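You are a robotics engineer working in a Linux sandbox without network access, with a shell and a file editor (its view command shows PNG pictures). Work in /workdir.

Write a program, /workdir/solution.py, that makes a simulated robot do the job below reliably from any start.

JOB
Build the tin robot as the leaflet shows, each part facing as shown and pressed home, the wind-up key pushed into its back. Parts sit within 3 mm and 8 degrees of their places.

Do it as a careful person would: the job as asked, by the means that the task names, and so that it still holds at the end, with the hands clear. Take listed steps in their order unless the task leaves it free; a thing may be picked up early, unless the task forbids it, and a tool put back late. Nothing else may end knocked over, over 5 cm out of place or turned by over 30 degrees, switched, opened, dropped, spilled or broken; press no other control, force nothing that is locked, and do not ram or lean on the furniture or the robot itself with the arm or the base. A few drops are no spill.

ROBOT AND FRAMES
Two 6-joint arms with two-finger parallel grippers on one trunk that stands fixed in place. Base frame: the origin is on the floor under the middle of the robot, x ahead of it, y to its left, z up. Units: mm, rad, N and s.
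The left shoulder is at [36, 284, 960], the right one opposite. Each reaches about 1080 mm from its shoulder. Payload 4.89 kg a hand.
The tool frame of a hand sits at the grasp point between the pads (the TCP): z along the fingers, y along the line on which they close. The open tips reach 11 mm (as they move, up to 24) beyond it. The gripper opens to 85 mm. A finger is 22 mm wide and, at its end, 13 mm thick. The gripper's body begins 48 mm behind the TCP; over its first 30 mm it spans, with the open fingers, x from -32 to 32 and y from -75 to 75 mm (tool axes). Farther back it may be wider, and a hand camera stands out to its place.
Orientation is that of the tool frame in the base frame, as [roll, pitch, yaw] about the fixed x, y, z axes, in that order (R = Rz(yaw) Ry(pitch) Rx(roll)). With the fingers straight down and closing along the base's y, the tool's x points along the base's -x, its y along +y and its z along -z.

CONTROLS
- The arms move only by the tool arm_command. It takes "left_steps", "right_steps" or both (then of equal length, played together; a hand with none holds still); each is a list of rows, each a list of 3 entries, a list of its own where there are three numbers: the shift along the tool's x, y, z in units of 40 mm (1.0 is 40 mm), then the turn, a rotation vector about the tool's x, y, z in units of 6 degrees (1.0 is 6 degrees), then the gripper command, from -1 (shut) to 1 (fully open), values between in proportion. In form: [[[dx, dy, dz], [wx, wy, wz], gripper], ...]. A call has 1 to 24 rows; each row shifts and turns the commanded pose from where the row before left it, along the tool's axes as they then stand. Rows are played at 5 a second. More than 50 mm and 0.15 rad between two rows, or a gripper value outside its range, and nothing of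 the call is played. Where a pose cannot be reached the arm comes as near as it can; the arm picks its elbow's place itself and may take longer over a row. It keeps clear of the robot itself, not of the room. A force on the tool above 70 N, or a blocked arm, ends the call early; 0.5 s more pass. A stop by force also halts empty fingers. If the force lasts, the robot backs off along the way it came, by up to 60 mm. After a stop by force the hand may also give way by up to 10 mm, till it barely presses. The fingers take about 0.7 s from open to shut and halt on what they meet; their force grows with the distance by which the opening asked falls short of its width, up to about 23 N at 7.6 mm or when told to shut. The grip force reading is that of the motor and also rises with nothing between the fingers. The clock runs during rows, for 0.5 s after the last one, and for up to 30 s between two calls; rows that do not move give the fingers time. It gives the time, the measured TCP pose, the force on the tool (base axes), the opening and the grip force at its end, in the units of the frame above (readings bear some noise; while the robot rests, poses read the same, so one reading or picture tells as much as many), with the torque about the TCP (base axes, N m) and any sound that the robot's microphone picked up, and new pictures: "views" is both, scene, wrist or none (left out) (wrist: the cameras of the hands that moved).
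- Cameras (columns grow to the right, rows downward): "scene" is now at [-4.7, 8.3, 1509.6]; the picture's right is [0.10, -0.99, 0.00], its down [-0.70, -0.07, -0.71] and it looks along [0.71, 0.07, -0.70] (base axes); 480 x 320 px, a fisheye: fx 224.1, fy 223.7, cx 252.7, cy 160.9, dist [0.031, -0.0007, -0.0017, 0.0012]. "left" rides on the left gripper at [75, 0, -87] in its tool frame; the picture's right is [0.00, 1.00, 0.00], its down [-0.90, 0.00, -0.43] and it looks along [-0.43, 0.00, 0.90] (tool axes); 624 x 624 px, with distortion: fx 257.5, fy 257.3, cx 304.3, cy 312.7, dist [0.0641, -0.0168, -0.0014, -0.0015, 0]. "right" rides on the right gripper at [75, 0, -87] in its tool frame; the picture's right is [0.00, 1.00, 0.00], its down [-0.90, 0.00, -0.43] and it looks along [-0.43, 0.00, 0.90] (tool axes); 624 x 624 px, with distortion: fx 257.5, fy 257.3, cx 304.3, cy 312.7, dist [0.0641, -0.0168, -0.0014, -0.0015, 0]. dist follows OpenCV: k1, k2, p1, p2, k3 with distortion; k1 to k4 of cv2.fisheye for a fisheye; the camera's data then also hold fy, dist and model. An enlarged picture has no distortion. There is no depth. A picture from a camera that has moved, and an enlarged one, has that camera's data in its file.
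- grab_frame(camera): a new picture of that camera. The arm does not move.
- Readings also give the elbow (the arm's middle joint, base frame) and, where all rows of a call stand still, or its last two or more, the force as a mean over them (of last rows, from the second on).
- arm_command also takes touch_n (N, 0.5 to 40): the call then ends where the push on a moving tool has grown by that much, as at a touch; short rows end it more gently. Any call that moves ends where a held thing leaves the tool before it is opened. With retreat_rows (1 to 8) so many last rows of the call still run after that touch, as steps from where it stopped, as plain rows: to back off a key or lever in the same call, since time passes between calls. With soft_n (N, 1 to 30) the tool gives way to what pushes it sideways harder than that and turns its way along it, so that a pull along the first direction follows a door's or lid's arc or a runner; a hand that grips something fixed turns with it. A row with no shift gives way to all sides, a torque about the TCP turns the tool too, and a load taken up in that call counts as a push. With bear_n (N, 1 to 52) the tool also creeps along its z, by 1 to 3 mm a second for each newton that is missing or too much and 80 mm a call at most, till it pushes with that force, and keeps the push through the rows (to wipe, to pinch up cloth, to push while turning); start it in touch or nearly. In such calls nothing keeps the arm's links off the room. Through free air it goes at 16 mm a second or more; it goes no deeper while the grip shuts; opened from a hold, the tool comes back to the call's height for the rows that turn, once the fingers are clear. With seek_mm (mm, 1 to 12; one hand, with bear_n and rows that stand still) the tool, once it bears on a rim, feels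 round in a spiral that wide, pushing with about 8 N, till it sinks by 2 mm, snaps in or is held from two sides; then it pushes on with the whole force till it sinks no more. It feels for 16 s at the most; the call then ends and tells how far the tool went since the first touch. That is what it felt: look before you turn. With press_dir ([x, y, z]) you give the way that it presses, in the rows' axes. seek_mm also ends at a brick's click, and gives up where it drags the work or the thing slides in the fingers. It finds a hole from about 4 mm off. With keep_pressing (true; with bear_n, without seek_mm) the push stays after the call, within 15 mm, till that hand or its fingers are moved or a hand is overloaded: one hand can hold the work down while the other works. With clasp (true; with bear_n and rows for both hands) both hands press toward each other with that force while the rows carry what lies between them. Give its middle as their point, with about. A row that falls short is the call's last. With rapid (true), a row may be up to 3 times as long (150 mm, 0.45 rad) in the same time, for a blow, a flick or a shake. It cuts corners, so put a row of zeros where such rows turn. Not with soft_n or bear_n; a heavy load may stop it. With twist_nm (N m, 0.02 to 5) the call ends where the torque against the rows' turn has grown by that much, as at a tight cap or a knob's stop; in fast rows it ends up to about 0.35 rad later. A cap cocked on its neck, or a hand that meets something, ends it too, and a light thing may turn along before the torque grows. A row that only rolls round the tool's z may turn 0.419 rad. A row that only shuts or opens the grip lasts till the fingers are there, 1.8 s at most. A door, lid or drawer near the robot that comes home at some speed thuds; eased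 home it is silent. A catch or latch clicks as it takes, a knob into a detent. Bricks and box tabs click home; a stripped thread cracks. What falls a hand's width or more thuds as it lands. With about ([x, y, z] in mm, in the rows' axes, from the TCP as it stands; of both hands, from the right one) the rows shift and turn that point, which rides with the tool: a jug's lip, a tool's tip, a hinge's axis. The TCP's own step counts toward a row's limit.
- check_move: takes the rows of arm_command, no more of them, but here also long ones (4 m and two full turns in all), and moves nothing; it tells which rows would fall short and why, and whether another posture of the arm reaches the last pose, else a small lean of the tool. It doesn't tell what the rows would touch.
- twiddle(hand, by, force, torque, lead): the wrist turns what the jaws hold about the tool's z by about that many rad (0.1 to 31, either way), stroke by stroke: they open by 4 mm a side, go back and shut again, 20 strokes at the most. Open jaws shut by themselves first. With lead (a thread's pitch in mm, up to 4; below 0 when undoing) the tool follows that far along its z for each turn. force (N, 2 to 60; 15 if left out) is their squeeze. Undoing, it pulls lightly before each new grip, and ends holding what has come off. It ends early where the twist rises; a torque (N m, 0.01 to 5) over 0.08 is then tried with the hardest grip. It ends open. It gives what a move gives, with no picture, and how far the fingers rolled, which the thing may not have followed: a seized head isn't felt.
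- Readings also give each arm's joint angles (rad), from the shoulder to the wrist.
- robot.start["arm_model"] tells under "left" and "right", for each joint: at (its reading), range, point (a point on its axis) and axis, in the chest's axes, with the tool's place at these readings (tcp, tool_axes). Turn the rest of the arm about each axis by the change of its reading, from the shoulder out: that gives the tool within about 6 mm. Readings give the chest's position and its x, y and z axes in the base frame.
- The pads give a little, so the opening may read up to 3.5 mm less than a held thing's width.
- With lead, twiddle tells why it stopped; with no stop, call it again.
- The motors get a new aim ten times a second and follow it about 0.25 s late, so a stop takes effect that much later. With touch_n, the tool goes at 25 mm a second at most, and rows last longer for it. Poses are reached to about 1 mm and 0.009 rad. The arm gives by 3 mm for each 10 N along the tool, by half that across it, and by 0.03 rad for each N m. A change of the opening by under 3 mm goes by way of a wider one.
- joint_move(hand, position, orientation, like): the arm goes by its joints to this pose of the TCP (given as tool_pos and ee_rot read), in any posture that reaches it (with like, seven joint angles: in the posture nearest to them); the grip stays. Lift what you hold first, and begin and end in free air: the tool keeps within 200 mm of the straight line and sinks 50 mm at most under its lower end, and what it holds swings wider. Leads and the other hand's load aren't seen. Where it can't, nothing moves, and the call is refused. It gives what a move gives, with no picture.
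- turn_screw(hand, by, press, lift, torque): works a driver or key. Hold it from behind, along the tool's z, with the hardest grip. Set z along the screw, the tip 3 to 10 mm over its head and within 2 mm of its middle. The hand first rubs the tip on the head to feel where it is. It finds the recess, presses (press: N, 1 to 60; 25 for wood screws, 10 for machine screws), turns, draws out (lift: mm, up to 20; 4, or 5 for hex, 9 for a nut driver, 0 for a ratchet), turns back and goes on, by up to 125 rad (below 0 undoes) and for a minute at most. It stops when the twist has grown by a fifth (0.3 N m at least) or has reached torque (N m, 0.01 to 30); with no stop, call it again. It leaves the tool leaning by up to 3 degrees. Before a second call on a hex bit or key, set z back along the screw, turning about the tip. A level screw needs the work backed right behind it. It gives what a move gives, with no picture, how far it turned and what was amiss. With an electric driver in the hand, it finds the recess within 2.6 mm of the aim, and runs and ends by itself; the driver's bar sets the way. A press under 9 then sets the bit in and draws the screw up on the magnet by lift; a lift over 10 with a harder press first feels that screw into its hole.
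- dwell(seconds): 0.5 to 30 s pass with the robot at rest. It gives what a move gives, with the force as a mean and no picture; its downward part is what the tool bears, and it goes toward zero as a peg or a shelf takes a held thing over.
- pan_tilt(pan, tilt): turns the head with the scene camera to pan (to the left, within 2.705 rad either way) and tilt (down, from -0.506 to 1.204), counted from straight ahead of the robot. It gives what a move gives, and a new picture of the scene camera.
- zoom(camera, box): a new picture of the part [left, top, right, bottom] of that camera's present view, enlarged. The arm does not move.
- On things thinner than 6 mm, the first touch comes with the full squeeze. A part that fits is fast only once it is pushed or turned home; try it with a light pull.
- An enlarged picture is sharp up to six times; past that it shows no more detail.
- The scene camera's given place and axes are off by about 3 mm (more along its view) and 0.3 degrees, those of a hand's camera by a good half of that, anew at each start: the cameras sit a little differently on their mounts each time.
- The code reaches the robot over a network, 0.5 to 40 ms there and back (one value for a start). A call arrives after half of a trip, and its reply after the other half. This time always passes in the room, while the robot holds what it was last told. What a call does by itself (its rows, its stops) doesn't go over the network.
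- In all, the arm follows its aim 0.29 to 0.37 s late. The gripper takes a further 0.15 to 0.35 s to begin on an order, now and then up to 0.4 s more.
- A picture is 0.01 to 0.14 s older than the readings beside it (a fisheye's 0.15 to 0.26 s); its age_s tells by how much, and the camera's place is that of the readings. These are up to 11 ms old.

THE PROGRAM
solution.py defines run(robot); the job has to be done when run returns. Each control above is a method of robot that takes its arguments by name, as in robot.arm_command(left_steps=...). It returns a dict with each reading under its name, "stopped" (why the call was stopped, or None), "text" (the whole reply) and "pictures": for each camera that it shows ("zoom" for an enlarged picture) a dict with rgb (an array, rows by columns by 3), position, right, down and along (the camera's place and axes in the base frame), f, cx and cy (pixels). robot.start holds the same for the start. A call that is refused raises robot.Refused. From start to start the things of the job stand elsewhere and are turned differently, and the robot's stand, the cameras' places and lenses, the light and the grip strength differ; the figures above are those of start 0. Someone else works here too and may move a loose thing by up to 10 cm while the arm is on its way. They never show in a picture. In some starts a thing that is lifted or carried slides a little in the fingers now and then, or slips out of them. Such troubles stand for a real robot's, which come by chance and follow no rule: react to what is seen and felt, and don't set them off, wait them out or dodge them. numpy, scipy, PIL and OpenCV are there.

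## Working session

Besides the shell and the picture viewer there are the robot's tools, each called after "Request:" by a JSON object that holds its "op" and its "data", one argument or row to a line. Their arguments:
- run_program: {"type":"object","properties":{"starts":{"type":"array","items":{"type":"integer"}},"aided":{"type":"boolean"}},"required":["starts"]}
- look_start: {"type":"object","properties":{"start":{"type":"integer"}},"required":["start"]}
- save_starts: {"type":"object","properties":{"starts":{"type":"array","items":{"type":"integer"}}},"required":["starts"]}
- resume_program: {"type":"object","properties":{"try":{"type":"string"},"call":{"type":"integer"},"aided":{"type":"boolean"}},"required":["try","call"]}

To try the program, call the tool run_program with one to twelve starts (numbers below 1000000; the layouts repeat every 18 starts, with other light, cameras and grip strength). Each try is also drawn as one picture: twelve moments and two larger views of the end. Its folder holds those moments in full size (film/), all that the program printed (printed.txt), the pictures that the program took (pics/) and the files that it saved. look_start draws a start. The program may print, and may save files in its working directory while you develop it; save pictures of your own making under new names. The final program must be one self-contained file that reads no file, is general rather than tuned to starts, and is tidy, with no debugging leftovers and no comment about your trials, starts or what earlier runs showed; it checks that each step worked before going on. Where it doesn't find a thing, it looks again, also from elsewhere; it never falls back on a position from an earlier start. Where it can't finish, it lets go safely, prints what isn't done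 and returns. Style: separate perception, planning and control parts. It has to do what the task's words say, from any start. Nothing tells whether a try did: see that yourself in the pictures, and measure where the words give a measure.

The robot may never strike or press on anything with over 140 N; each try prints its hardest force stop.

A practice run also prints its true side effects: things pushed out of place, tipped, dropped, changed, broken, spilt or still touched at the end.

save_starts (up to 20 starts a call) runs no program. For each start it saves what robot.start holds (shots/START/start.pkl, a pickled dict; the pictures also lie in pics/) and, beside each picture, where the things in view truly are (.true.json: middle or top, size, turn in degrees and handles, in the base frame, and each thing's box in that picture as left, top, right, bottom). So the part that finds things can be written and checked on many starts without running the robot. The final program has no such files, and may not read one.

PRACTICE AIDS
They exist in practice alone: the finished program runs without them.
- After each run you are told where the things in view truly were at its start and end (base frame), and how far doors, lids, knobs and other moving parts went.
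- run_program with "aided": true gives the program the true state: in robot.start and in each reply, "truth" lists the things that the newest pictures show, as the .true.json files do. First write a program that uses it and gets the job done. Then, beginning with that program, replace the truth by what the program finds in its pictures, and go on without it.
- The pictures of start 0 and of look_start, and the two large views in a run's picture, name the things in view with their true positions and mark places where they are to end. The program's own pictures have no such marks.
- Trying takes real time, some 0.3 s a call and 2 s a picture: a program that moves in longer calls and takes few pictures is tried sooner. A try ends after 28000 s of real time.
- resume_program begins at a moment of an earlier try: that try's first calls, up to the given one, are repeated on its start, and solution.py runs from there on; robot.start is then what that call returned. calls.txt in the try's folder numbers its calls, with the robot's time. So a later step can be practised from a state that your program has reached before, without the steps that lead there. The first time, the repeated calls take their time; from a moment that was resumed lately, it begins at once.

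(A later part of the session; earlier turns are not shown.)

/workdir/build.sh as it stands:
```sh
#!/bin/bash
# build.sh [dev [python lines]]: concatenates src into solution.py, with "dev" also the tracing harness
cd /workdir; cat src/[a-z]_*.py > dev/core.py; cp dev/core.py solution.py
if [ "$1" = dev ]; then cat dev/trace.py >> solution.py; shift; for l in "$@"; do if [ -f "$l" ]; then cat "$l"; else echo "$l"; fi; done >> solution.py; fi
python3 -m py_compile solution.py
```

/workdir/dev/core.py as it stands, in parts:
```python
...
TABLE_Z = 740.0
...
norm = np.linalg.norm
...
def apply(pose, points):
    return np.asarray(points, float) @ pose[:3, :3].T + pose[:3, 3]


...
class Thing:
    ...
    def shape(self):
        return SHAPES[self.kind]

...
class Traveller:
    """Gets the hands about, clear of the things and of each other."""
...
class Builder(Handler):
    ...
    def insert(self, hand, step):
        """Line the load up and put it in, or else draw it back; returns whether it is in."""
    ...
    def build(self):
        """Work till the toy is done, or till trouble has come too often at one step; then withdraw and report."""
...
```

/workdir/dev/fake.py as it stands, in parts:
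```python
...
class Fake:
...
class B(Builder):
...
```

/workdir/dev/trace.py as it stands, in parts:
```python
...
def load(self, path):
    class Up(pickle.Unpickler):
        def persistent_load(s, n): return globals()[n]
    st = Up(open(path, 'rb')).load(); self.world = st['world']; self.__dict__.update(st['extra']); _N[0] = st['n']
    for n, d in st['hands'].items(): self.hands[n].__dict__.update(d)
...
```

```bash
cd /workdir; cat src/c_find.py src/d_plan.py
```

```text
COLOURS = ('steel', 'cream', 'black', 'brass', 'yellow', 'orange', 'red', 'green', 'blue')
TWO_FACED = {'feet': 0, 'hip': 0, 'chest': 0, 'yoke': 0, 'head': 0, 'panel': -6.8}
# For parts that are much alike in front and behind: a coloured mark on one face, and the plain surface beside it.
BADGES = {
    'hip': (circle(3, -30.3, (0, 0, 10), 'y', -1), circle(3, -30.3, (24, 0, 10), 'y', -1)),
    'chest': (circle(5.7, 25.6, (0, 0, 30), 'y'), circle(11, 25.6, (0, 0, 30), 'y')),
    'yoke': (circle(1.5, -25.4, (0, 0, 26.3), 'y', -1), circle(1.5, -25.4, (22, 0, 26.3), 'y', -1)),
    'head': (circle(5.5, -20.2, (11, 0, 22.5), 'y', -1), circle(9.5, -20.2, (11, 0, 22.5), 'y', -1)),
}
LEAFLET_SIZE, LEAFLET_LEAN = (420.0, 297.0), np.radians(29)


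def ramp(value, low, high):
    return np.clip((value - low) / (high - low), 0, 1)


def pixel_grid(view, stride=1):
    steps = np.arange(0, len(view.rgb), stride)
    return np.stack(np.meshgrid(steps, steps), -1)


def tints(view):
    """Each pixel against the table's wood: red over green, green over blue, and brightness (logarithms)."""
    ground = view.onto(pixel_grid(view, 6))
    table = (ground[..., 0] > 620) & (ground[..., 0] < 960) & (np.abs(ground[..., 1]) < 540)
    wood = np.median(view.smooth[::6, ::6][table | (table.mean() < 0.2)], axis=0)
    level = np.log((view.smooth + 0.06 * wood) / (1.06 * wood))
    return level[..., 0] - level[..., 1], level[..., 1] - level[..., 2], level.max(2)


def colour_maps(view):
    """For each of the COLOURS, how well (0 to 255) each pixel agrees with it."""
    warm, gold, light = tints(view)
    green = ramp(-warm, 0.1, 0.22) * ramp(gold, -0.14, -0.04)
    blue = ramp(-gold, 0.12, 0.26) * ramp(-warm, 0.04, 0.14)
    ruddy, golden = ramp(warm, 0.14, 0.32), ramp(gold, 0.12, 0.35)
    red = ruddy * ramp(warm - gold, -0.6, 0.0)
    orange = ramp(warm - 0.07 * gold, 0.16, 0.3) * golden
    grey = (1 - np.max([green, blue, ruddy, ramp(gold, 0.25, 0.5)], 0))
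    unlike_wood = np.maximum(ramp(np.abs(light), 0.08, 0.25), ramp(-gold, 0.04, 0.1))
    pale = grey * (0.4 + 0.4 * unlike_wood) * ramp(light, -1.5, -0.8)
    black = grey * np.maximum(ramp(-light, 0.2, 0.7), 0.7 * ramp(-gold, 0.08, 0.16))
    brass = (1 - orange) * (1 - green) * np.maximum(ramp(gold, 0.05, 0.25), 0.5 * grey * unlike_wood)
    yellow = golden * (1 - orange) * ramp(warm, -0.02, 0.07)
    olive = 0.8 * ramp(gold, 0.12, 0.25) * ramp(-warm, -0.08, -0.02) * ramp(-light, 0.1, 0.35)
    return (255 * np.stack([pale, pale, black, brass, yellow, orange, red, np.maximum(green, olive), blue])).astype(np.uint8)


def skin_samples(shape, eye):
    """Visible skin points, their colour numbers, and weights that let small patches count too."""
    skin, colour, facing = shape.surface(eye)
    names, which, counts = np.unique(colour, return_inverse=True, return_counts=True)
    return skin, np.array([COLOURS.index(name) for name in names], int)[which], facing / np.sqrt(counts[which])


@functools.lru_cache(maxsize=None)
def templates(kind, rest, elevation):
    """A part in one of its rests at many yaws, seen from +x: yaws, edge points and directions, skin points and colours."""
    def spread(weight, count):
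        return np.searchsorted(np.cumsum(weight), (np.arange(count) + 0.5) * weight.sum() / count)

    @functools.lru_cache(maxsize=None)
    def aspect(sector):
        eye = shape.middle + apply(turn(z=-sector * np.pi / 10) @ turn(y=-elevation), (400, 0, 0)) @ lie[:3, :3]
        points, direction, weight = shape.outline(eye, 1.5)
        skin, colour, share = skin_samples(shape, eye)
        edge, spot = spread(weight, 48), spread(share, 20)
        return points[edge] - shape.middle, direction[edge], skin[spot] - shape.middle, colour[spot]

    shape, lie, rows = SHAPES[kind], rests(kind)[rest], []
    for yaw in [0.0] if Thing(kind, lie).spins else np.arange(0, 2 * np.pi, min(5 / shape.radius, 0.2)):
        *vectors, colour = aspect(round(yaw * 10 / np.pi) % 20)
        rows.append((yaw, *(v @ (turn(z=yaw) @ lie)[:3, :3].T for v in vectors), colour))
    return [np.array(column) for column in zip(*rows)]


def proposals(view, kinds, allowed, toppled=False, cell=48.0):
    """Parts (upright, or also toppled) that may lie in a view where allowed(points) holds, each with a rough score."""
    def lookup(offsets, layer):
        return offsets.round().astype(np.int32) @ np.int32((1, span)) + np.int32(layer * span ** 2)

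    size, pad = len(view.rgb), 200
    span = size + 2 * pad
    scale = view.focal / view.local(view.onto(pixel_grid(view)))[..., 2].astype(np.float32)
    near = (255 / (1 + (view.edge_distance / (2.2 * scale)) ** 4)).astype(np.uint8)
    maps = np.pad(np.concatenate([near, colour_maps(view)]), ((0, 0), (pad, pad), (pad, pad)), constant_values=64).ravel()
    warm, gold, light = tints(view)
    busy = cv2.blur((view.edge_distance.min(0) < 1).astype(np.float32), (25, 25)) > 0.06
    busy |= (np.hypot(warm, gold) > 0.2) | (light < -0.5)
    spots = view.onto(pixel_grid(view, 4)[busy[::4, ::4]], TABLE_Z + 10)
    cells, counts = np.unique(spots[allowed(spots), :2] // cell, axis=0, return_counts=True)
    steps = np.arange(0, cell, 3.0) - cell / 2
    grid = np.stack(np.meshgrid(steps, steps, [0]), -1).reshape(-1, 3)
    guises = [(kind, rest) for kind in kinds for rest in range(len(rests(kind)) if toppled else 1)]
    for (x, y), (kind, rest) in itertools.product((cells[counts > 3] + 0.5) * cell, guises):
        lying = Thing(kind, rests(kind)[rest])
        centre = np.array([x, y, TABLE_Z + lying.middle[2]])
        places = centre + grid
        places = places[view.inside(view.project(places), 8) & allowed(places)]
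        if not len(places):
            continue
        ray = view.eye - centre
        azimuth = np.arctan2(ray[1], ray[0])
        yaws, points, direction, skin, colour = templates(kind, rest, 0.35 * round(np.arcsin(ray[2] / norm(ray)) / 0.35))
        pose, origin = shift(*centre) @ turn(z=azimuth), view.project(centre)
        base = lookup(view.project(places) + pad, 0)
        tinted = lookup(view.project(apply(pose, skin)) - origin, 8 + colour)
        if maps.take(base[::3, None, None] + tinted[::3], mode='clip').mean(2).max() < 90:
            continue
        pixels, normals = view.normals(apply(pose, points).reshape(-1, 3), direction.reshape(-1, 3) @ pose[:3, :3].T)
        edged = lookup(pixels - origin, orientation(normals)).reshape(len(yaws), -1)
        rough = maps.take(base[:, None, None] + edged[:, ::4], mode='clip').sum(2, dtype=np.int16)
        i, j = np.unravel_index(np.argsort(rough, axis=None)[-250:], rough.shape)
        score = np.sqrt(np.prod([maps.take(base[i, None] + t[j], mode='clip').mean(1) for t in (edged, tinted)], 0)) / 255
        k = score.argmax()
        if score[k] > 0.42:
            yield score[k], Thing(kind, shift(*places[i[k]]) @ turn(z=azimuth + yaws[j[k]]) @ shift(*-lying.middle) @ lying.pose)


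def likeness(thing, views, blockers=()):
    """How well the pictures confirm a thing's edges and colours, from 0 to 1."""
    sums = np.zeros((2, 2))
    for view in views:
        if view.inside(view.project(thing.middle)):
            scale = view.scale(thing.middle)
            points, direction, weight = visible_edges([thing], view, blockers, 1.5)
            sums[0] += scale * view.edge_match(*view.normals(points, direction), 1.5 * scale) @ weight, scale * weight.sum()
            skin, colour, weight = skin_samples(thing.shape, apply(inv(thing.pose), view.eye))
            skin = apply(thing.pose, skin)
            seen = view.unhidden(skin, [t for t in blockers if t is not thing])
            u, v = view.project(skin[seen]).round().astype(int).T
            sums[1] += colour_maps(view)[colour[seen], v, u] / 255 @ weight[seen], weight[seen].sum()
    return float(np.sqrt(np.prod(sums[:, 0] / (sums[:, 1] + (5, 0.3)))))


def badge_evidence(thing, view, blockers):
    """Above zero if a picture shows a part's mark where its pose has it, below zero if the mark is not there."""
    colours = []
    for points, _ in BADGES[thing.kind]:
        points = apply(thing.pose, points)
        u, v = view.project(points[view.unhidden(points, {thing, *blockers})]).round().astype(int).T
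        if len(u) < len(points) / 2:
            return 0.0
        colours.append(np.log(np.median(view.smooth[v, u], axis=0) + 0.05))
    return norm(colours[0] - colours[1]) - 0.5


def crosswise_line(views, ahead, skew, length, evidence):
    """The stretch of this length on the table, running left to right, that has most evidence: its pose and score."""
    x, yaw, y = np.meshgrid(np.arange(*ahead, 3.0), np.arange(-skew, skew, 0.012), np.arange(-546, 547, 21.0), indexing='ij')
    points = np.stack([x - y * np.tan(yaw), y, np.full_like(x, TABLE_Z)], -1)
    score = np.zeros(x.shape)
    for view in views:
        seen = view.inside(view.project(points), 15)
        at = points[seen]
        edge = view.edge_match(*view.normals(at, np.array([0, 1.0, 0])), 4.0)
        before, behind = (view.project(at + step).round().astype(int).clip(0, len(view.rgb) - 1).T[::-1]
                          for step in ((-7, 0, 0), (6, 0, 0)))
        change = [tint[tuple(behind)] - tint[tuple(before)] for tint in tints(view)]
        score[seen] = np.maximum(score[seen], edge * evidence(*change))
    score = uniform_filter1d(score, round(length / 21), mode='constant')
    best = np.unravel_index(score.argmax(), score.shape)
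    return on_table(*points[best][:2], yaw[best]), score[best]


class Room:
    """The table's front edge and the leaflet that leans at its back, as wide views show them."""

    def __init__(self, views):
        edge, score = crosswise_line(views, (520, 720), 0.024, 900, lambda warm, gold, light: ramp(light, -0.1, 0.3))
        self.front = edge[0, 3] if score > 0.4 else min(view.onto(pixel_grid(view, 60))[..., 0].min() for view in views)
        self.leaflet, _ = crosswise_line(views, (880, 1160), 0.24, LEAFLET_SIZE[0], lambda warm, gold, light: ramp(-gold, 0.02, 0.12))
        half, height = LEAFLET_SIZE[0] / 2 + 20, LEAFLET_SIZE[1]
        board = Boxes.of([((-3, 120), (-half, half), (-60, height + 5))]).at(self.leaflet @ turn(y=LEAFLET_LEAN))
        self.boxes = Boxes.join([board, Boxes.of([((20, 220), (-half, half), (0, 30))]).at(self.leaflet)])

    def holds(self, points, margin=0.0):
        """Which points lie over the open table, by this margin."""
        local = apply(inv(self.leaflet), points)
        covered = (local[..., 0] > -margin) & (np.abs(local[..., 1]) < LEAFLET_SIZE[0] / 2 + 10 + margin)
        return ~covered & (points[..., 0] > self.front + margin) & (points[..., 0] < 1200) & (np.abs(points[..., 1]) < 560 - margin)


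def on_its_rest(thing, distance, angle):
    """A group in which a part only slides and turns on the table."""
    return Group([thing], (distance, distance, 0.01, 1e-4, 1e-4, 1e-4 if thing.spins else angle), shift(*thing.middle))


def turned_round(thing):
    """A trial copy of a part, turned by half a turn about the vertical."""
    centre = shift(*apply(thing.pose, (0, TWO_FACED.get(thing.kind, 0), thing.shape.middle[2])))
    return Thing(thing.kind, centre @ turn(z=np.pi) @ inv(centre) @ thing.pose)


def polish(thing, views, blockers):
    """Fit a part on the table to each of its best views alone; returns its likeness."""
    pixels = {view: view.project(apply(thing.pose, thing.shape.skin)) for view in views}
    room = {view: min(pixels[view].min(), len(view.rgb) - pixels[view].max()) for view in views}
    views, found = [view for view in views if room[view] >= min(0, max(room.values()))], []
    for view in sorted(views, key=lambda view: -view.scale(thing.middle))[:3]:
        copy = Thing(thing.kind, thing.pose)
        seek(on_its_rest(copy, 2.5, 0.06), [view], blockers, 240)
        found.append((likeness(copy, [view], blockers), view.scale(copy.middle), copy.pose))
    scores, scales, poses = zip(*found)
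    thing.pose = poses[np.argmax(scores)]
    return np.average(scores, weights=scales)


def overlaps(thing, others):
    """Whether a part reaches well into one of the others."""
    def share_within(outer, inner):
        core = 0.4 * inner.shape.centre + 0.6 * inner.shape.skin[::9]
        return outer.shape.encloses(apply(inv(outer.pose) @ inner.pose, core)).mean()

    return any(norm(other.middle - thing.middle) < other.shape.radius + thing.shape.radius and
               max(share_within(thing, other), share_within(other, thing)) > 0.15 for other in others)


def alike(thing, other):
    """Whether two trial parts are of one kind and in nearly one pose."""
    points = [(0, 0, 0), (0, 0, thing.shape.high[2])] if thing.kind in ROUND else thing.shape.skin[::9]
    return thing.kind == other.kind and np.abs(apply(thing.pose, points) - apply(other.pose, points)).max() < 5


def find_parts(views, wanted, allowed, known=(), toppled=False):
    """Look for the wanted kinds (with repeats) beside the known things; returns finds with their likeness."""
    def priority(score, thing):
        return -score - 0.03 * np.log(thing.shape.radius / 10) - 0.02 * thing.upright

    wanted, found, polished = list(wanted), {}, []
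    rough = [p for view in views for p in proposals(view, sorted(set(wanted)), allowed, toppled)]
    queue = [(priority(score + 0.05, thing), k, None, thing) for k, (score, thing) in enumerate(rough)]
    heapq.heapify(queue)
    while queue and wanted:
        _, k, score, thing = heapq.heappop(queue)
        if thing.kind not in wanted or overlaps(thing, [*found, *known]):
            continue
        if score is not None:
            found[thing] = score
            wanted.remove(thing.kind)
        elif not any(alike(thing, other) for other in polished):
            score = polish(thing, views, [*found, *known])
            if score > 0.4 and (thing.kind in TWO_FACED or not thing.upright):
                other = turned_round(thing)
                if (rival := polish(other, views, [*found, *known])) > score:
                    score, thing = rival, other
            polished.append(thing)
            if score > 0.5:
                heapq.heappush(queue, (priority(score, thing), k, score, thing))
    return found


def identify(views, kinds, allowed, known):
    """The part of these kinds that explains most in close pictures, resting or leaning, and how sure it is (0 to 1)."""
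    def judge(group, prior):
        seek(group, views, known, 900)
        fit([group], views, known, reach=0.9)
        fit([group], views, known, reach=0.5)
        share, like = prior * group.share, likeness(group.things[0], views, known)
        return (share - 0.2) * group.length * like, group.things[0], share * like

    rough = sorted((p for view in views for p in proposals(view, kinds, allowed, True)), key=lambda p: -p[0])
    seeds = (seed for _, thing in rough if not overlaps(thing, known) for seed in (thing, turned_round(thing)))
    trials, verdicts = {}, [(0.0, None, 0.0)]
    for seed in itertools.islice((seed for seed in seeds if not any(alike(seed, other) for other in trials)), 40):
        seek(on_its_rest(seed, 3.5, 0.08), views, known, 300)
        if not any(alike(seed, other) for other in trials):
            trials[seed] = likeness(seed, views, known)
    for thing in sorted(trials, key=trials.get)[-6:]:
        verdicts.append(judge(on_its_rest(thing, 1.5, 0.04), 1.0 if thing.upright else 0.95))
        leaning = Thing(thing.kind, thing.pose)
        verdict = judge(Group([leaning], (2.5, 2.5, 2.5, 0.2, 0.2, 0.2), shift(*leaning.middle)), 0.82)
        if thing.kind in ROUND:
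            leaning.pose = leaning.pose @ turn(z=np.arctan2(-leaning.pose[2, 0], leaning.pose[2, 1]))
        lowest = apply(leaning.pose, leaning.shape.points)[:, 2].min()
        if abs(leaning.pose[2, :3] @ thing.pose[2, :3]) < 0.995 and lowest > TABLE_Z - 2:
            verdicts.append(verdict)
    return max(verdicts, key=lambda verdict: verdict[0])[1:]


# ----------------------------------------------------------------- planning

DOWN = np.diag([-1.0, 1.0, -1.0, 1.0])
MIRROR = np.diag([1.0, -1.0, 1.0, 1.0])
SHOULDER = np.array([60.0, 420.0, 960.0])
JOINT_RANGE = np.array([[-2.9, 2.9], [-1.6, 1.9], [0.2, 2.75], [-1.08, 4.7], [0.3, 2.84], [-2.98, 2.98]])


def tool_at(point, yaw=0.0, tilt=0.0):
    """A tool pose, fingers down. The camera looks toward yaw; tilt swings the fingers that way."""
    return shift(*point) @ turn(z=yaw) @ turn(y=-tilt) @ DOWN


def viewpoint(target, yaw, elevation, distance):
    """The tool pose whose camera looks at the target, toward yaw and down by elevation."""
    tool = tool_at((0, 0, 0), yaw, np.pi / 2 - 0.4457 - elevation)
    return shift(*(target - apply(tool @ CAMERA_IN_TOOL, (0, 0, distance)))) @ tool


def solve_arm(hand, tool):
    """Joint angles (elbow up) and the boxes of wrist and forearm; None beyond reach."""
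    if hand == 'right':
        tool = MIRROR @ tool @ MIRROR
    x, z = tool[:3, 0], tool[:3, 2]
    wrist = tool[:3, 3] - 242.1 * z - SHOULDER
    if np.hypot(*wrist[:2]) < 200:
        return None
    heading = np.arctan2(wrist[1], wrist[0]) + np.arcsin(134 / np.hypot(*wrist[:2]))
    out, side = np.array([[np.cos(heading), np.sin(heading), 0], [-np.sin(heading), np.cos(heading), 0]])
    axis = np.array([-z[2] * side[1], z[2] * side[0], z[0] * side[1] - z[1] * side[0]])
    bend = np.arctan2(norm(axis), -z @ side)
    axis /= norm(axis) + 1e-9
    knuckle = wrist - 100 * axis
    cosine = ((knuckle @ out) ** 2 + knuckle[2] ** 2 - 425 ** 2 - 392 ** 2) / (2 * 425 * 392)
    if abs(cosine) > 1:
        return None
    elbow = np.arccos(cosine)
    lift = np.arctan2(knuckle @ out, knuckle[2]) - np.arctan2(392 * np.sin(elbow), 425 + 392 * cosine)
    roll = np.arctan2(-tool[:3, 1] @ axis, -x @ axis)
    joints = np.array([-heading, lift, elbow, lift + elbow + np.arctan2(axis[2], axis @ out), bend, roll])
    if (joints < JOINT_RANGE[:, 0]).any() or (joints > JOINT_RANGE[:, 1]).any():
        return None
    forearm = np.sin(lift + elbow) * out + (0, 0, np.cos(lift + elbow))
    across = np.cos(lift + elbow) * out - (0, 0, np.sin(lift + elbow))
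    third = axis[2] * out - (0, 0, axis @ out)
    centres = SHOULDER + np.array([wrist - 55 * axis, knuckle + 60 * side, knuckle + 127 * side - 196 * forearm])
    axes = np.array([[axis, side, third], [axis, side, third], [forearm, side, across]])
    halves = np.array([[100, 41, 41], [42, 125, 42], [235, 50, 50]], float)
    flip = (1, -1, 1) if hand == 'right' else 1
    return joints, Boxes(centres * flip, axes * flip, halves)


class Boxes:
    """Oriented boxes: centres, axes (as rows) and half sizes."""

    def __init__(self, centres, axes, halves):
        self.centres, self.axes, self.halves = centres, axes, halves

    @classmethod
    def of(cls, blocks):
        spans = np.sort(np.array(blocks, float).reshape(-1, 3, 2), axis=2)
        return cls(spans.mean(2), np.tile(np.eye(3), (len(spans), 1, 1)), np.diff(spans)[..., 0] / 2)

    @classmethod
    def join(cls, groups):
        groups = [cls.of([]), *groups]
        return cls(*(np.concatenate([getattr(g, name) for g in groups]) for name in ('centres', 'axes', 'halves')))

    def at(self, pose):
        return Boxes(apply(pose, self.centres), self.axes @ pose[:3, :3].T, self.halves)

    def gap(self, other, enough=40.0):
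        """The clearance to other boxes by separating axes, up to enough."""
        own = np.einsum('nk,nkj->nj', self.halves, np.abs(self.axes))
        theirs = np.einsum('nk,nkj->nj', other.halves, np.abs(other.axes))
        apart = other.centres - self.centres[:, None]
        i, j = np.nonzero((np.abs(apart) - own[:, None] - theirs).max(2) < enough)
        if not len(i):
            return enough
        a, b = self.axes[i], other.axes[j]
        crossed = np.cross(a[:, :, None], b[:, None]).reshape(-1, 9, 3)
        size = norm(crossed, axis=2, keepdims=True)
        ways = np.concatenate([a, b, np.where(size > 0.05, crossed / (size + 1e-9), a[:, :1])], 1)
        gaps = np.abs(np.einsum('nwj,nj->nw', ways, apart[i, j]))
        gaps -= np.einsum('nwk,nk->nw', np.abs(ways @ a.transpose(0, 2, 1)), self.halves[i])
        gaps -= np.einsum('nwk,nk->nw', np.abs(ways @ b.transpose(0, 2, 1)), other.halves[j])
        return min(enough, gaps.max(1).min())


def rough_boxes(kind):
    """A few boxes around a part, in its own frame."""
    shape = SHAPES[kind]
    groups = {'feet': [(0, 3), (1,), (4,), (2,), (5,)], 'yoke': [(0,), (1,), (5, 8), (6, 9)], 'arm': [(0,), range(1, 10)],
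              'key': [(0,), (1,), (2, 3)], 'chest': [(1, 5), (0, 4, 8)], 'head': [(0, 3, 4, 7), (1, 2, 6)],
              'aerial': [(0,), (1, 2)], 'hip': [(0, 1), (2, 4)]}.get(kind, [range(len(shape.solids))])
    clouds = [np.vstack([shape.solids[k][1] for k in group]) for group in groups]
    return Boxes.of([np.c_[cloud.min(0), cloud.max(0)] for cloud in clouds])


PART_BOXES = {kind: rough_boxes(kind) for kind in SHAPES}
TABLE_BOX = Boxes.of([((400, 1600), (-1500, 1500), (TABLE_Z - 300, TABLE_Z))])


def boxes_of(things):
    return Boxes.join([PART_BOXES[thing.kind].at(thing.pose) for thing in things])


def lean_and_yaw(tool):
    """A tool's orientation as a turn about the vertical followed by a lean."""
    z = tool[:3, 2]
    lean = np.array([z[1], -z[0], 0]) * np.arccos(np.clip(-z[2], -1, 1)) / (np.hypot(z[0], z[1]) + 1e-9)
    return lean, yaw_of(turn(*-lean) @ tool @ DOWN)


def between(start, end, step=45.0, angle=0.14, laps=0):
    """Poses on the straight way from start (left out) to end; laps adds full turns of yaw."""
    (lean_a, yaw_a), (lean_b, yaw_b) = lean_and_yaw(start), lean_and_yaw(end)
    spin = wrap(yaw_b - yaw_a) + 2 * np.pi * laps
    way = end[:3, 3] - start[:3, 3]
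    count = int(max(norm(way) / step, np.hypot(spin, norm(lean_b - lean_a)) * 1.05 / angle)) + 1
    return [shift(*start[:3, 3] + s * way) @ turn(*lean_a + s * (lean_b - lean_a)) @ turn(z=yaw_a + s * spin) @ DOWN
            for s in np.arange(1, count + 1) / count]


def detours(hand, start, end):
    """Lists of stops between start and end, the plainest first: none, over the top, or by way of open air."""
    def raised(tool, height):
        """The pose lifted to a height, and drawn in toward the shoulder as far as the reach asks."""
        inward = (SHOULDER * (1, sign, 1) - tool[:3, 3]) * (1, 1, 0)
        poses = [shift(*inward * share + (0, 0, max(height - tool[2, 3], 0))) @ tool for share in np.arange(0, 0.3, 0.02)]
        return next((pose for pose in poses if solve_arm(hand, pose)), poses[0])

    sign = 1 if hand == 'left' else -1
    yield []
    for z in (860, 900, 950, 1000, 1050, 1100):
        yield [raised(start, z), raised(end, z)]
    for z, (x, y) in itertools.product((900, 1000, 1060), ((640, 300), (560, 120), (760, 330), (520, 0))):
        yield [raised(start, z), tool_at((x, sign * y, z + 30)), raised(end, z)]


def path_through(hand, corners, pace):
    """Poses so many mm apart along the corners, turning the way that the wrist's travel allows."""
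    path = []
    for a, b in zip(corners, corners[1:]):
        if np.abs(a - b).max() > 1e-3:
            solved, laps = [solve_arm(hand, pose) for pose in (a, b)], 0
            if all(solved):
                roll = (solved[1][0][5] - solved[0][0][5]) * (1 if hand == 'left' else -1)
                laps = round((roll - wrap(lean_and_yaw(b)[1] - lean_and_yaw(a)[1])) / (2 * np.pi))
            path += between(a, b, pace, laps=laps)
    return path or corners[-1:]


def clearance(hand, tool, carried, obstacles, enough=40.0):
    """Least gap of the arm and of what it carries (boxes in the tool frame); None beyond reach."""
    solved = solve_arm(hand, tool)
    return solved and Boxes.join([solved[1], carried.at(tool)]).gap(obstacles, enough)


def find_route(hand, start, end, carried, obstacles, margin, pace, lanes):
    """A path, by one of the lanes if it can, on which the arm keeps its margin, or as much as it has near the ends."""
    ends = [(pose[:3, 3], clearance(hand, pose, carried, obstacles) or 0.0) for pose in (start, end)]
    if not solve_arm(hand, end):
        return None
    for stops in itertools.chain(lanes, detours(hand, start, end)):
        path, roll, before = path_through(hand, [start, *stops, end], pace), None, start
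        for pose in path:
            solved = solve_arm(hand, pose)
            if not solved or (roll is not None and abs(solved[0][5] - roll) > 1):
                break
            roll = solved[0][5]
            tests = between(before, pose, step=18.0, angle=0.16)
            needs = [min(margin, *(gap - 1 + 0.03 * norm(t[:3, 3] - p) for p, gap in ends)) for t in tests]
            if solved[1].gap(obstacles) < needs[-1] or \
                    any(carried.at(t).gap(obstacles, margin) < need for t, need in zip(tests, needs)):
                break
            before = pose
        else:
            return path
    return None
```

```bash
cd /workdir; cat dev/trace.py; cat dev/st.py; cat dev/fake.py; cat dev/inject.py; ls runs | tail -12
```

```text
# ---- development harness (not part of the final program)
import pickle, time, traceback, os, copy
np.set_printoptions(precision=1, suppress=True, linewidth=200)
RESUME = None
STOP_AFTER = None
_B = [None]; _N = [0]; _PIC = [0]; _TAG = ['']
_out = open('trace.txt', 'w')
def say(*a):
    b = _B[0]
    print(f"[{b.body.state['time']:.0f} c{_N[0]}]" if b else '', *a, file=_out, flush=True)
def P(p): return f'{p[:3,3]} r{np.degrees(rotvec(p))}'
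class Counting:
    def __init__(s, r): s._r = r; s.start = r.start; s.Refused = r.Refused
    def __getattr__(s, n):
        f = getattr(s._r, n)
        def g(**k):
            _N[0] += 1; rep = f(**k)
            if n != 'zoom':
                extra = [l[:50] for l in rep['text'].split('\n') if not any(x in l for x in ('_tool_pos', '_ee_rot', '_ft_force', '_torque', '_grip_width', '_grasp_force', 'joint angles', '_elbow', 'chest ', 'head pan', 'time:', 'mean force', 'joints allow', 'stops so far'))]
                if extra or rep['stopped'] or 'bear_n' in k:
                    h = 'left' if 'left_steps' in k else 'right'
                    say('   >', h[0], {a: b for a, b in k.items() if 'steps' not in a}, np.array(rep[h + '_ft_force']), 'w', rep[h + '_grip_width'], 'z', rep[h + '_tool_pos'][2], ' | '.join(extra), '' if not rep['stopped'] or rep['stopped'][:20] in rep['text'] else rep['stopped'])
            return rep
        return g
_look = Hand.look
def look(self, point, radius):
    v = _look(self, point, radius); v.n = _PIC[0]; _PIC[0] += 1
    d = norm((self.tool @ CAMERA_IN_TOOL)[:3, 3] - v.given[:3, 3])
    if d > 1.6: say('   moving picture', v.n, round(d, 2))
    dump(v, []); return v
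Hand.look = look
def dump(v, things):
    os.makedirs('v', exist_ok=True)
    pickle.dump((_TAG[0], dict(rgb=cv2.imencode('.jpg', v.rgb, [1, 97, cv2.IMWRITE_JPEG_SAMPLING_FACTOR, cv2.IMWRITE_JPEG_SAMPLING_FACTOR_444])[1], given=v.given, gf=v.given_focal, c=v.centre, hands=v.hands, camera=v.camera, error=v.error), [(t.kind, t.pose) for t in things]), open(f'v/{v.n}.pkl', 'wb'))
_seek = seek
def seek(group, views, *a, **k):
    if not hasattr(group, 'p0'): group.p0 = group.things[0].pose
    return _seek(group, views, *a, **k)
_fit = fit
def fit(groups, views, *a, **k):
    for g in groups:
        if not hasattr(g, 'p0'): g.p0 = g.things[0].pose
    _fit(groups, views, *a, **k)
    if len(groups) > 3:
        say('  calib', {v.camera: f'{v.error[:3]} {np.degrees(v.error[3:6]).round(2).tolist()} {1000*v.error[6]:.1f}' for v in views}, 'shares', ' '.join(f'{g.things[0].kind[:3]}{g.share*100:.0f}' for g in groups))
    else:
        say('  fit', _TAG[0], [v.n for v in views], ' | '.join(f'{g.things[-1].kind if len(g.things)==1 else "toy"} {g.share:.2f}/{g.length:.0f} {P(inv(g.frame) @ g.things[0].pose @ inv(g.p0) @ g.frame)}' for g in groups))
    for v in views: dump(v, [t for g in groups for t in g.things])
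def wrapm(name, before=None, after=None):
    f = getattr(Builder, name)
    def g(self, *a, **k):
        old = _TAG[0]; _TAG[0] = name
        if before: before(self, *a, **k)
        try: r = f(self, *a, **k)
        except Trouble as e:
            if not getattr(e, 'said', 0): say('TROUBLE in', name, e); e.said = 1
            raise
        finally: _TAG[0] = old
        if after: after(self, r, *a, **k)
        return r
    setattr(Builder, name, g)
def save(self, name):
    st = dict(world=self.world, hands={n: {k: v for k, v in h.__dict__.items() if k != 'body'} for n, h in self.hands.items()}, extra={k: v for k, v in self.__dict__.items() if k not in ('body', 'hands', 'world') and k[0] != '_'}, n=_N[0])
    class Pk(pickle.Pickler):
        def reducer_override(s, o):
            if type(o).__name__ in ('World', 'Room', 'Thing', 'Boxes'): return _blank, (type(o).__name__,), o.__dict__
            if type(o).__name__ in ('Grasp', 'Step'): return _tuple, (type(o).__name__, tuple(o))
            return NotImplemented
        def persistent_id(s, o): return o.__name__ if o is _blank or o is _tuple else None
    Pk(open(f's{_N[0]}.pkl', 'wb')).dump(st); say('== state', name, f'call {_N[0]} cpu {time.process_time():.0f}')
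def _blank(n): return globals()[n].__new__(globals()[n])
def _tuple(n, t): return globals()[n](*t)
def load(self, path):
    class Up(pickle.Unpickler):
        def persistent_load(s, n): return globals()[n]
    st = Up(open(path, 'rb')).load(); self.world = st['world']; self.__dict__.update(st['extra']); _N[0] = st['n']
    for n, d in st['hands'].items(): self.hands[n].__dict__.update(d)
class Stop(BaseException): pass
def at_step(self):
    save(self, f'{len(self.world.toy)} {PARTS[len(self.world.toy)]}')
    if STOP_AFTER is not None and len(self.world.toy) > STOP_AFTER: raise Stop
def lst(T): return '; '.join(f'{t.kind} {t.middle[0]:.1f},{t.middle[1]:.1f},{np.degrees(yaw_of(t.pose)):.0f}' + ('' if t.upright else f' up{t.pose[2,:3]}') for t in T)
def pre_look(s):
    if s.world: save(s, 'look_around')
    s._known = {id(t) for t in s.world.loose} if s.world else set(); s._keep = list(s.world.loose) if s.world else []
def surveyed(s, r):
    say('found', lst([t for t in s.world.loose if id(t) not in s._known]), 'MISSING' * bool(s.world.missing), *s.world.missing.elements()); s._keep = []
wrapm('lay_foundation', lambda s: save(s, 'foundation'))
wrapm('do_step', at_step)
wrapm('take', None, lambda s, h, t, g: say('  took', lst([t]), h.name, f'w {h.width} ({g.width:.1f}) tilt {np.degrees(np.arccos(min(1,-h.tool[2,2]))):.0f}', P(h.hold @ g.grip)))
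wrapm('insert', None, lambda s, r, h, st: say(f'  insert {r}', P(inv(s.world.toy[0].pose @ st.seat) @ h.tool @ h.hold)))
wrapm('shortfalls', None, lambda s, r, *a: say('  short', [x if x is None else round(float(x), 1) for x in r]))
wrapm('nudge', lambda s, t: say('  NUDGE', lst([t])))
wrapm('push', lambda s, st, f: say('  PUSH', st.kind, f))
wrapm('put_down', lambda s, h, p, **k: say('  put', lst([Thing(h.load.kind, p)]), f'tilt {np.degrees(np.arccos(min(1,-(p@inv(h.hold))[2,2]))):.0f}'))
for _n in ('line_up', 'go', 'tell_front', 'set_free', 'inspect', 'search', 'review', 'work', 'circle'): wrapm(_n)
wrapm('look_around', pre_look, surveyed)
_find = find_parts
def find_parts(views, wanted, allowed, known=(), toppled=False):
    wanted = list(wanted); r = _find(views, wanted, allowed, known, toppled)
    if wanted and toppled:
        say('  find', wanted, [getattr(v, 'n', 0) for v in views], [(lst([t]), round(x, 2)) for t, x in r.items()])
        for v in views: dump(v, list(r))
    return r
_ident = identify
def identify(views, kinds, allowed, known):
    t0 = time.process_time(); t, s = _ident(views, kinds, allowed, known)
    say('  ident', kinds, [v.n for v in views], lst([t]) if t else None, round(float(s), 2), f'{time.process_time()-t0:.0f}s')
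    for v in views: dump(v, [t] if t else [])
    return t, s
_badge = badge_evidence
def badge_evidence(t, v, b):
    r = _badge(t, v, b)
    if r: say('  badge', lst([t]), v.n, round(float(r), 2)); dump(v, [t])
    return r
TIME_CAP = 2200
_check = Hand.check_load
def check_load(self):
    if self.body.state['time'] > TIME_CAP and not _STOPPED: _STOPPED.append(1); raise Stop
    if self.load and self.width < self.grasp.width - 5: say('  SLIP', self.load.kind, 'w', self.width, self.tool[:3, 3])
    _check(self)
_STOPPED = []
Hand.check_load = check_load
_run = run
def run(robot):
    global RESUME
    if robot.start.get('time', 1) < 0.5: RESUME = None
    if RESUME: robot.start['pictures'] = {h: None for h in HANDS}
    init = Builder.__init__
    def init2(self, r):
        init(self, r)
        if RESUME:
            load(self, RESUME)
            if 'left_tool_pos' not in self.body.state: self.body.state = r.dwell(seconds=0.5)
        _B[0] = self
    Builder.__init__ = init2
    try: _run(Counting(robot))
    except Stop: pass
    except Exception: say(traceback.format_exc()); print(traceback.format_exc()[-600:])
    b = _B[0]; save(b, 'end')
    if b.world and b.world.toy: say('toy', P(b.world.toy[0].pose))
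    print('parts', len(b.world.toy), 'time', b.body.state['time'], 'calls', _N[0], 'cpu', round(time.process_time()))
import sys; sys.path.insert(0,'/workdir/dev')
import core, pickle
from core import *
np.set_printoptions(precision=1,suppress=True,linewidth=200)
def P(p): return f'{p[:3,3]} r{np.degrees(rotvec(p))}'
def _blank(n): return getattr(core,n).__new__(getattr(core,n))
def _tuple(n,t): return getattr(core,n)(*t)
def state(path):
    class Up(pickle.Unpickler):
        def persistent_load(s,n): return globals()[n]
    return Up(open(path,'rb')).load()
"""Kinematic stand-in: tests planning and routes with perfect perception."""
import sys; sys.path.insert(0,'/workdir/dev')
from st import *
import time, traceback, io
TOPPLE=float(sys.argv[2]) if len(sys.argv)>2 else 0
class Fake:
    class Refused(Exception): pass
    def __init__(s):
        s.tool={'left':tool_at((620,184,1088)),'right':tool_at((588,-310,1100))}; s.w={'left':85.,'right':85.}; s.t=0; s.closing=0; s.calls=0; s.pics=0; s.notes=[]; s.start=s.reply(); s.start['pictures']={'left':None,'right':None}
    def reply(s,stopped=None,text=''):
        d=dict(time=s.t,stopped=stopped,text=text)
        for h in HANDS: d[h+'_tool_pos']=s.tool[h][:3,3].copy(); d[h+'_ee_rot']=Rotation.from_matrix(s.tool[h][:3,:3]).as_euler('xyz'); d[h+'_grip_width']=s.w[h]; d[h+'_ft_force']=np.zeros(3)
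        return d
    def dwell(s,seconds): s.t+=seconds; return s.reply()
    def arm_command(s,left_steps=None,right_steps=None,**o):
        s.calls+=1; n=len(left_steps or right_steps); assert 1<=n<=24; s.t+=0.5+0.2*n
        for h,rows in(('left',left_steps),('right',right_steps)):
            for d,w,g in rows or ():
                assert norm(d)*40<=50 and norm(w)*np.radians(6)<=0.15 and -1<=g<=1,(norm(d)*40,norm(w)*np.radians(6))
                s.tool[h]=s.tool[h]@shift(*np.array(d)*40)@turn(*np.array(w)*np.radians(6))
                if not solve_arm(h,s.tool[h]): s.notes.append(f'unreachable {h} {s.tool[h][:3,3]}')
                want=(g+1)*42.5
                if want==0 or abs(want-s.closing+10)<1e-6: s.w[h]=s.closing
                else: s.w[h]=want
        if 'soft_n' not in o and 'bear_n' not in o and len(rows or [0])==2: s.t+=0.9
        return s.reply(text='heard: snap' if 'bear_n' in o else '')
def room_of(front,L):
    R=Room.__new__(Room); R.front=front; R.leaflet=L; half,height=LEAFLET_SIZE[0]/2+20,LEAFLET_SIZE[1]
    R.boxes=Boxes.join([Boxes.of([((-3,120),(-half,half),(-60,height+5))]).at(L@turn(y=LEAFLET_LEAN)),Boxes.of([((20,220),(-half,half),(0,30))]).at(L)]); return R
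def layout(s):
    if s<18:
        F,front,L=pickle.load(open(f'/workdir/dev/tiles/found{s}.pkl','rb')); w=World(room_of(front,L)); w.loose=[Thing(k,p) for k,p,_ in F]; return w
    r=np.random.default_rng(s); front=r.choice([535,585,635]); R=room_of(front,on_table(front+r.uniform(390,460),r.uniform(-140,140),r.uniform(-.17,.17))); T=[]; cy=r.uniform(-120,120)
    for k in PARTS:
        while 1:
            t=Thing(k,on_table(r.uniform(front+20,front+420),cy+r.uniform(-380,380),r.uniform(-3.14,3.14))); pts=apply(t.pose,t.shape.skin)
            if R.holds(pts,10).all() and boxes_of([t]).gap(R.boxes)>25 and boxes_of([t]).gap(boxes_of(T))>22 and min(norm(t.middle[:2]-(60,y)) for y in(420,-420))<1025: T.append(t); break
    w=World(R); w.loose=T; return w
class B(Builder):
    def pic(s,n): s.body.robot.pics+=n
    def look_around(s):
        s.wide_views()
        if s.world: s.body.robot.notes.append('look_around'); return
        s.world=layout(s.n)
        for h in s.hands.values():
            if len(s.circle(h))<3: s.body.robot.notes.append('few calib views')
        for t in s.world.loose: s.tell_front(t)
        if TOPPLE:
            r=np.random.default_rng(s.n)
            for t in s.world.loose:
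                if r.random()<TOPPLE and t.kind not in('feet','hip','key'):
                    R=[x for x in rests(t.kind)[1:] if x[2,2]>-.3 or t.kind in('lamp','beacon','motor','head')]; x=R[r.integers(len(R))]
                    c=Thing(t.kind,on_table(*t.middle[:2],r.uniform(0,6.28))@shift(*-apply(x,t.shape.middle)[:2])@x)
                    if boxes_of([c]).gap(s.world.obstacles(t))>0: t.pose=c.pose
    def sight(s,*a,**k): s.pic(1); return True
    def line_up(s,hand,step):
        s.pic(2); o=hand.other; eye=o.tool@CAMERA_IN_TOOL; l=apply(inv(eye),(s.world.toy[0].pose@step.seat)[:3,3])
        if not(200<l[2]<400 and norm(l[:2])<130): s.body.robot.notes.append(f'no watcher {step.kind}')
    def shortfalls(s,v,k): return [0.]*len(k)
    def take(s,t,g): s.body.robot.closing=g.width; s.takes+=1; return super().take(t,g)
    def park(s,h): s.parks+=1; return super().park(h)
def look(s,p,r): s.body.robot.pics+=1
Hand.look=look; core.polish=lambda *a:1; core.badge_evidence=lambda t,*a: float(t.pose is not None and not hasattr(t,"flip")); _tr=core.turned_round
def tr(t): x=_tr(t); x.flip=1; return x
core.turned_round=tr
if __name__=='__main__':
  for n in eval(sys.argv[1]):
    r=Fake(); b=B(r); b.n=n; b.parks=b.takes=0; t=time.process_time()
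    out=io.StringIO()
    try:
        with contextlib.redirect_stdout(out): b.build()
    except Exception: print(traceback.format_exc()[-700:])
    print(n,'parts',len(b.world.toy),f't {r.t:.0f} calls {r.calls} pics {r.pics} takes {b.takes} parks {b.parks} cpu {time.process_time()-t:.0f}',r.notes[:4],set(l for l in out.getvalue().split('\n') if l and 'nothing' not in l) or '',flush=True)
import random as _rnd
_R = _rnd.Random(); _play = Hand.play; _DROPS = collections.Counter()
def play(self, path, **o):
    if self.load and not o and len(path) > 8 and _DROPS[self.load.kind] < (2 if PARTS.count(self.load.kind) > 1 else 1) and _R.random() < INJECT:
        _DROPS[self.load.kind] += 1; k = _R.randint(2, min(len(path) - 5, 16)); rows = self.rows(path[:k + 5])
        for r in rows[k:]: r[2] = min(1, (self.width + 14) / 42.5 - 1)
        say('  INJECT', self.load.kind, 'row', k, 'of', len(path), path[k][:3, 3], 'from', self.tool[:3, 3])
        self.body.command({self.name: rows}); self.asked = 0; _play(self, [self.tool] * 2)
        self.load = None; raise Trouble('injected')
    return _play(self, path, **o)
Hand.play = play
023_start2
024_start2
025_start0
026_start0
027_start1
027_start2
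027_start3
027_start4
028_start5
028_start6
029_start7
029_start8
```

```bash
cd /workdir; ./build.sh; cat > dev/t_lanes.py <<'EOF'
import sys; sys.path.insert(0,'/workdir/dev')
import sys as _s; _a=_s.argv; _s.argv=_a[:1]
from fake import *
stats=[]
_route=Traveller.route
def route(s,hand,start,goal):
    p=_route(s,hand,start,goal)
    if p and hand.load:
        P_=np.array([t[:3,3] for t in p]); 
        low=[min(apply(t@hand.hold,hand.load.shape.points)[:,2])-TABLE_Z for t in p]
        edge=P_[:,0]-s.world.room.front
        # exposure: rows weighted
        d_end=norm(P_[:,:2]-goal[:2,3],axis=1)
        hi=[(l,e) for l,e,d in zip(low,edge,d_end) if d>185]
        stats.append((hand.load.kind,len(p),max([l for l,e in hi] or [0]),max(low),min(edge)))
        if max([l for l,e in hi] or [0])>100 or min([e-0.6*l for l,e in zip(low,edge)])<-20:
            print(' ',hand.load.kind,hand.name,'start',start[:3,3],'goal',goal[:3,3],'front',s.world.room.front,'rows',len(p),'far-high %.0f'%max([l for l,e in hi] or [0]),'min edge %.0f'%min(edge))
    return p
Traveller.route=route
for n in eval(_a[1]):
    r=Fake(); b=B(r); b.n=n; b.parks=b.takes=0
    print('layout',n)
    with contextlib.redirect_stdout(sys.stdout): b.build()
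EOF
python3 dev/t_lanes.py "[7,8]" 2>&1 | grep -v nothing
```

```text
layout 7
  lamp right start [ 723.3 -272.3  848. ] goal [645.   22.  846.9] front 542.6686345035813 rows 19 far-high 134 min edge 102
  chest right start [576.  188.3 884.9] goal [676.2   0.  950.9] front 542.6686345035813 rows 16 far-high 197 min edge 33
  panel right start [ 603.2 -314.7  870. ] goal [631.7   0.  951.5] front 542.6686345035813 rows 22 far-high 212 min edge 61
  collar right start [ 563.9 -206.1  846.9] goal [676.2  -0.  955.3] front 542.6686345035813 rows 22 far-high 235 min edge 21
  beacon right start [ 663.2 -212.7  847.9] goal [676.2  -0.  987.6] front 542.6686345035813 rows 18 far-high 234 min edge 121
  aerial right start [ 744.  -180.   848.2] goal [676.2  22.6 999.9] front 542.6686345035813 rows 24 far-high 284 min edge 134
layout 8
  leg left start [754.2  22.3 875.3] goal [740.  360.  875.3] front 583.0 rows 16 far-high 107 min edge 157
  lamp right start [ 728.8 -215.8  848. ] goal [695.   67.  846.9] front 583.0 rows 18 far-high 134 min edge 112
  leg left start [740.  360.  875.3] goal [726.2  23.  889.2] front 583.0 rows 16 far-high 107 min edge 143
  motor right start [ 667.8 -346.   867.5] goal [726.2  45.  893.7] front 583.0 rows 19 far-high 115 min edge 85
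  chest left start [781.1 288.5 884.9] goal [726.2  45.  950.9] front 583.0 rows 20 far-high 197 min edge 143
  panel right start [ 891.8 -352.4  870. ] goal [681.7  45.  951.5] front 583.0 rows 30 far-high 212 min edge 99
  key left start [ 704.9 -115.6  846.1] goal [825.2  45.  873.1] front 583.0 rows 21 far-high 186 min edge 122
  yoke left start [875.8 255.  878. ] goal [726.2  45.  958. ] front 583.0 rows 32 far-high 204 min edge 143
  arm right start [ 779.5 -198.   862.5] goal [726.2  97.4 951.2] front 583.0 rows 21 far-high 220 min edge 143
  arm left start [946.2 403.8 862.5] goal [726.2  -7.4 951.2] front 583.0 rows 27 far-high 220 min edge 143
  beacon right start [ 852.7 -268.6  847.9] goal [726.2  45.  987.6] front 583.0 rows 22 far-high 234 min edge 143
```

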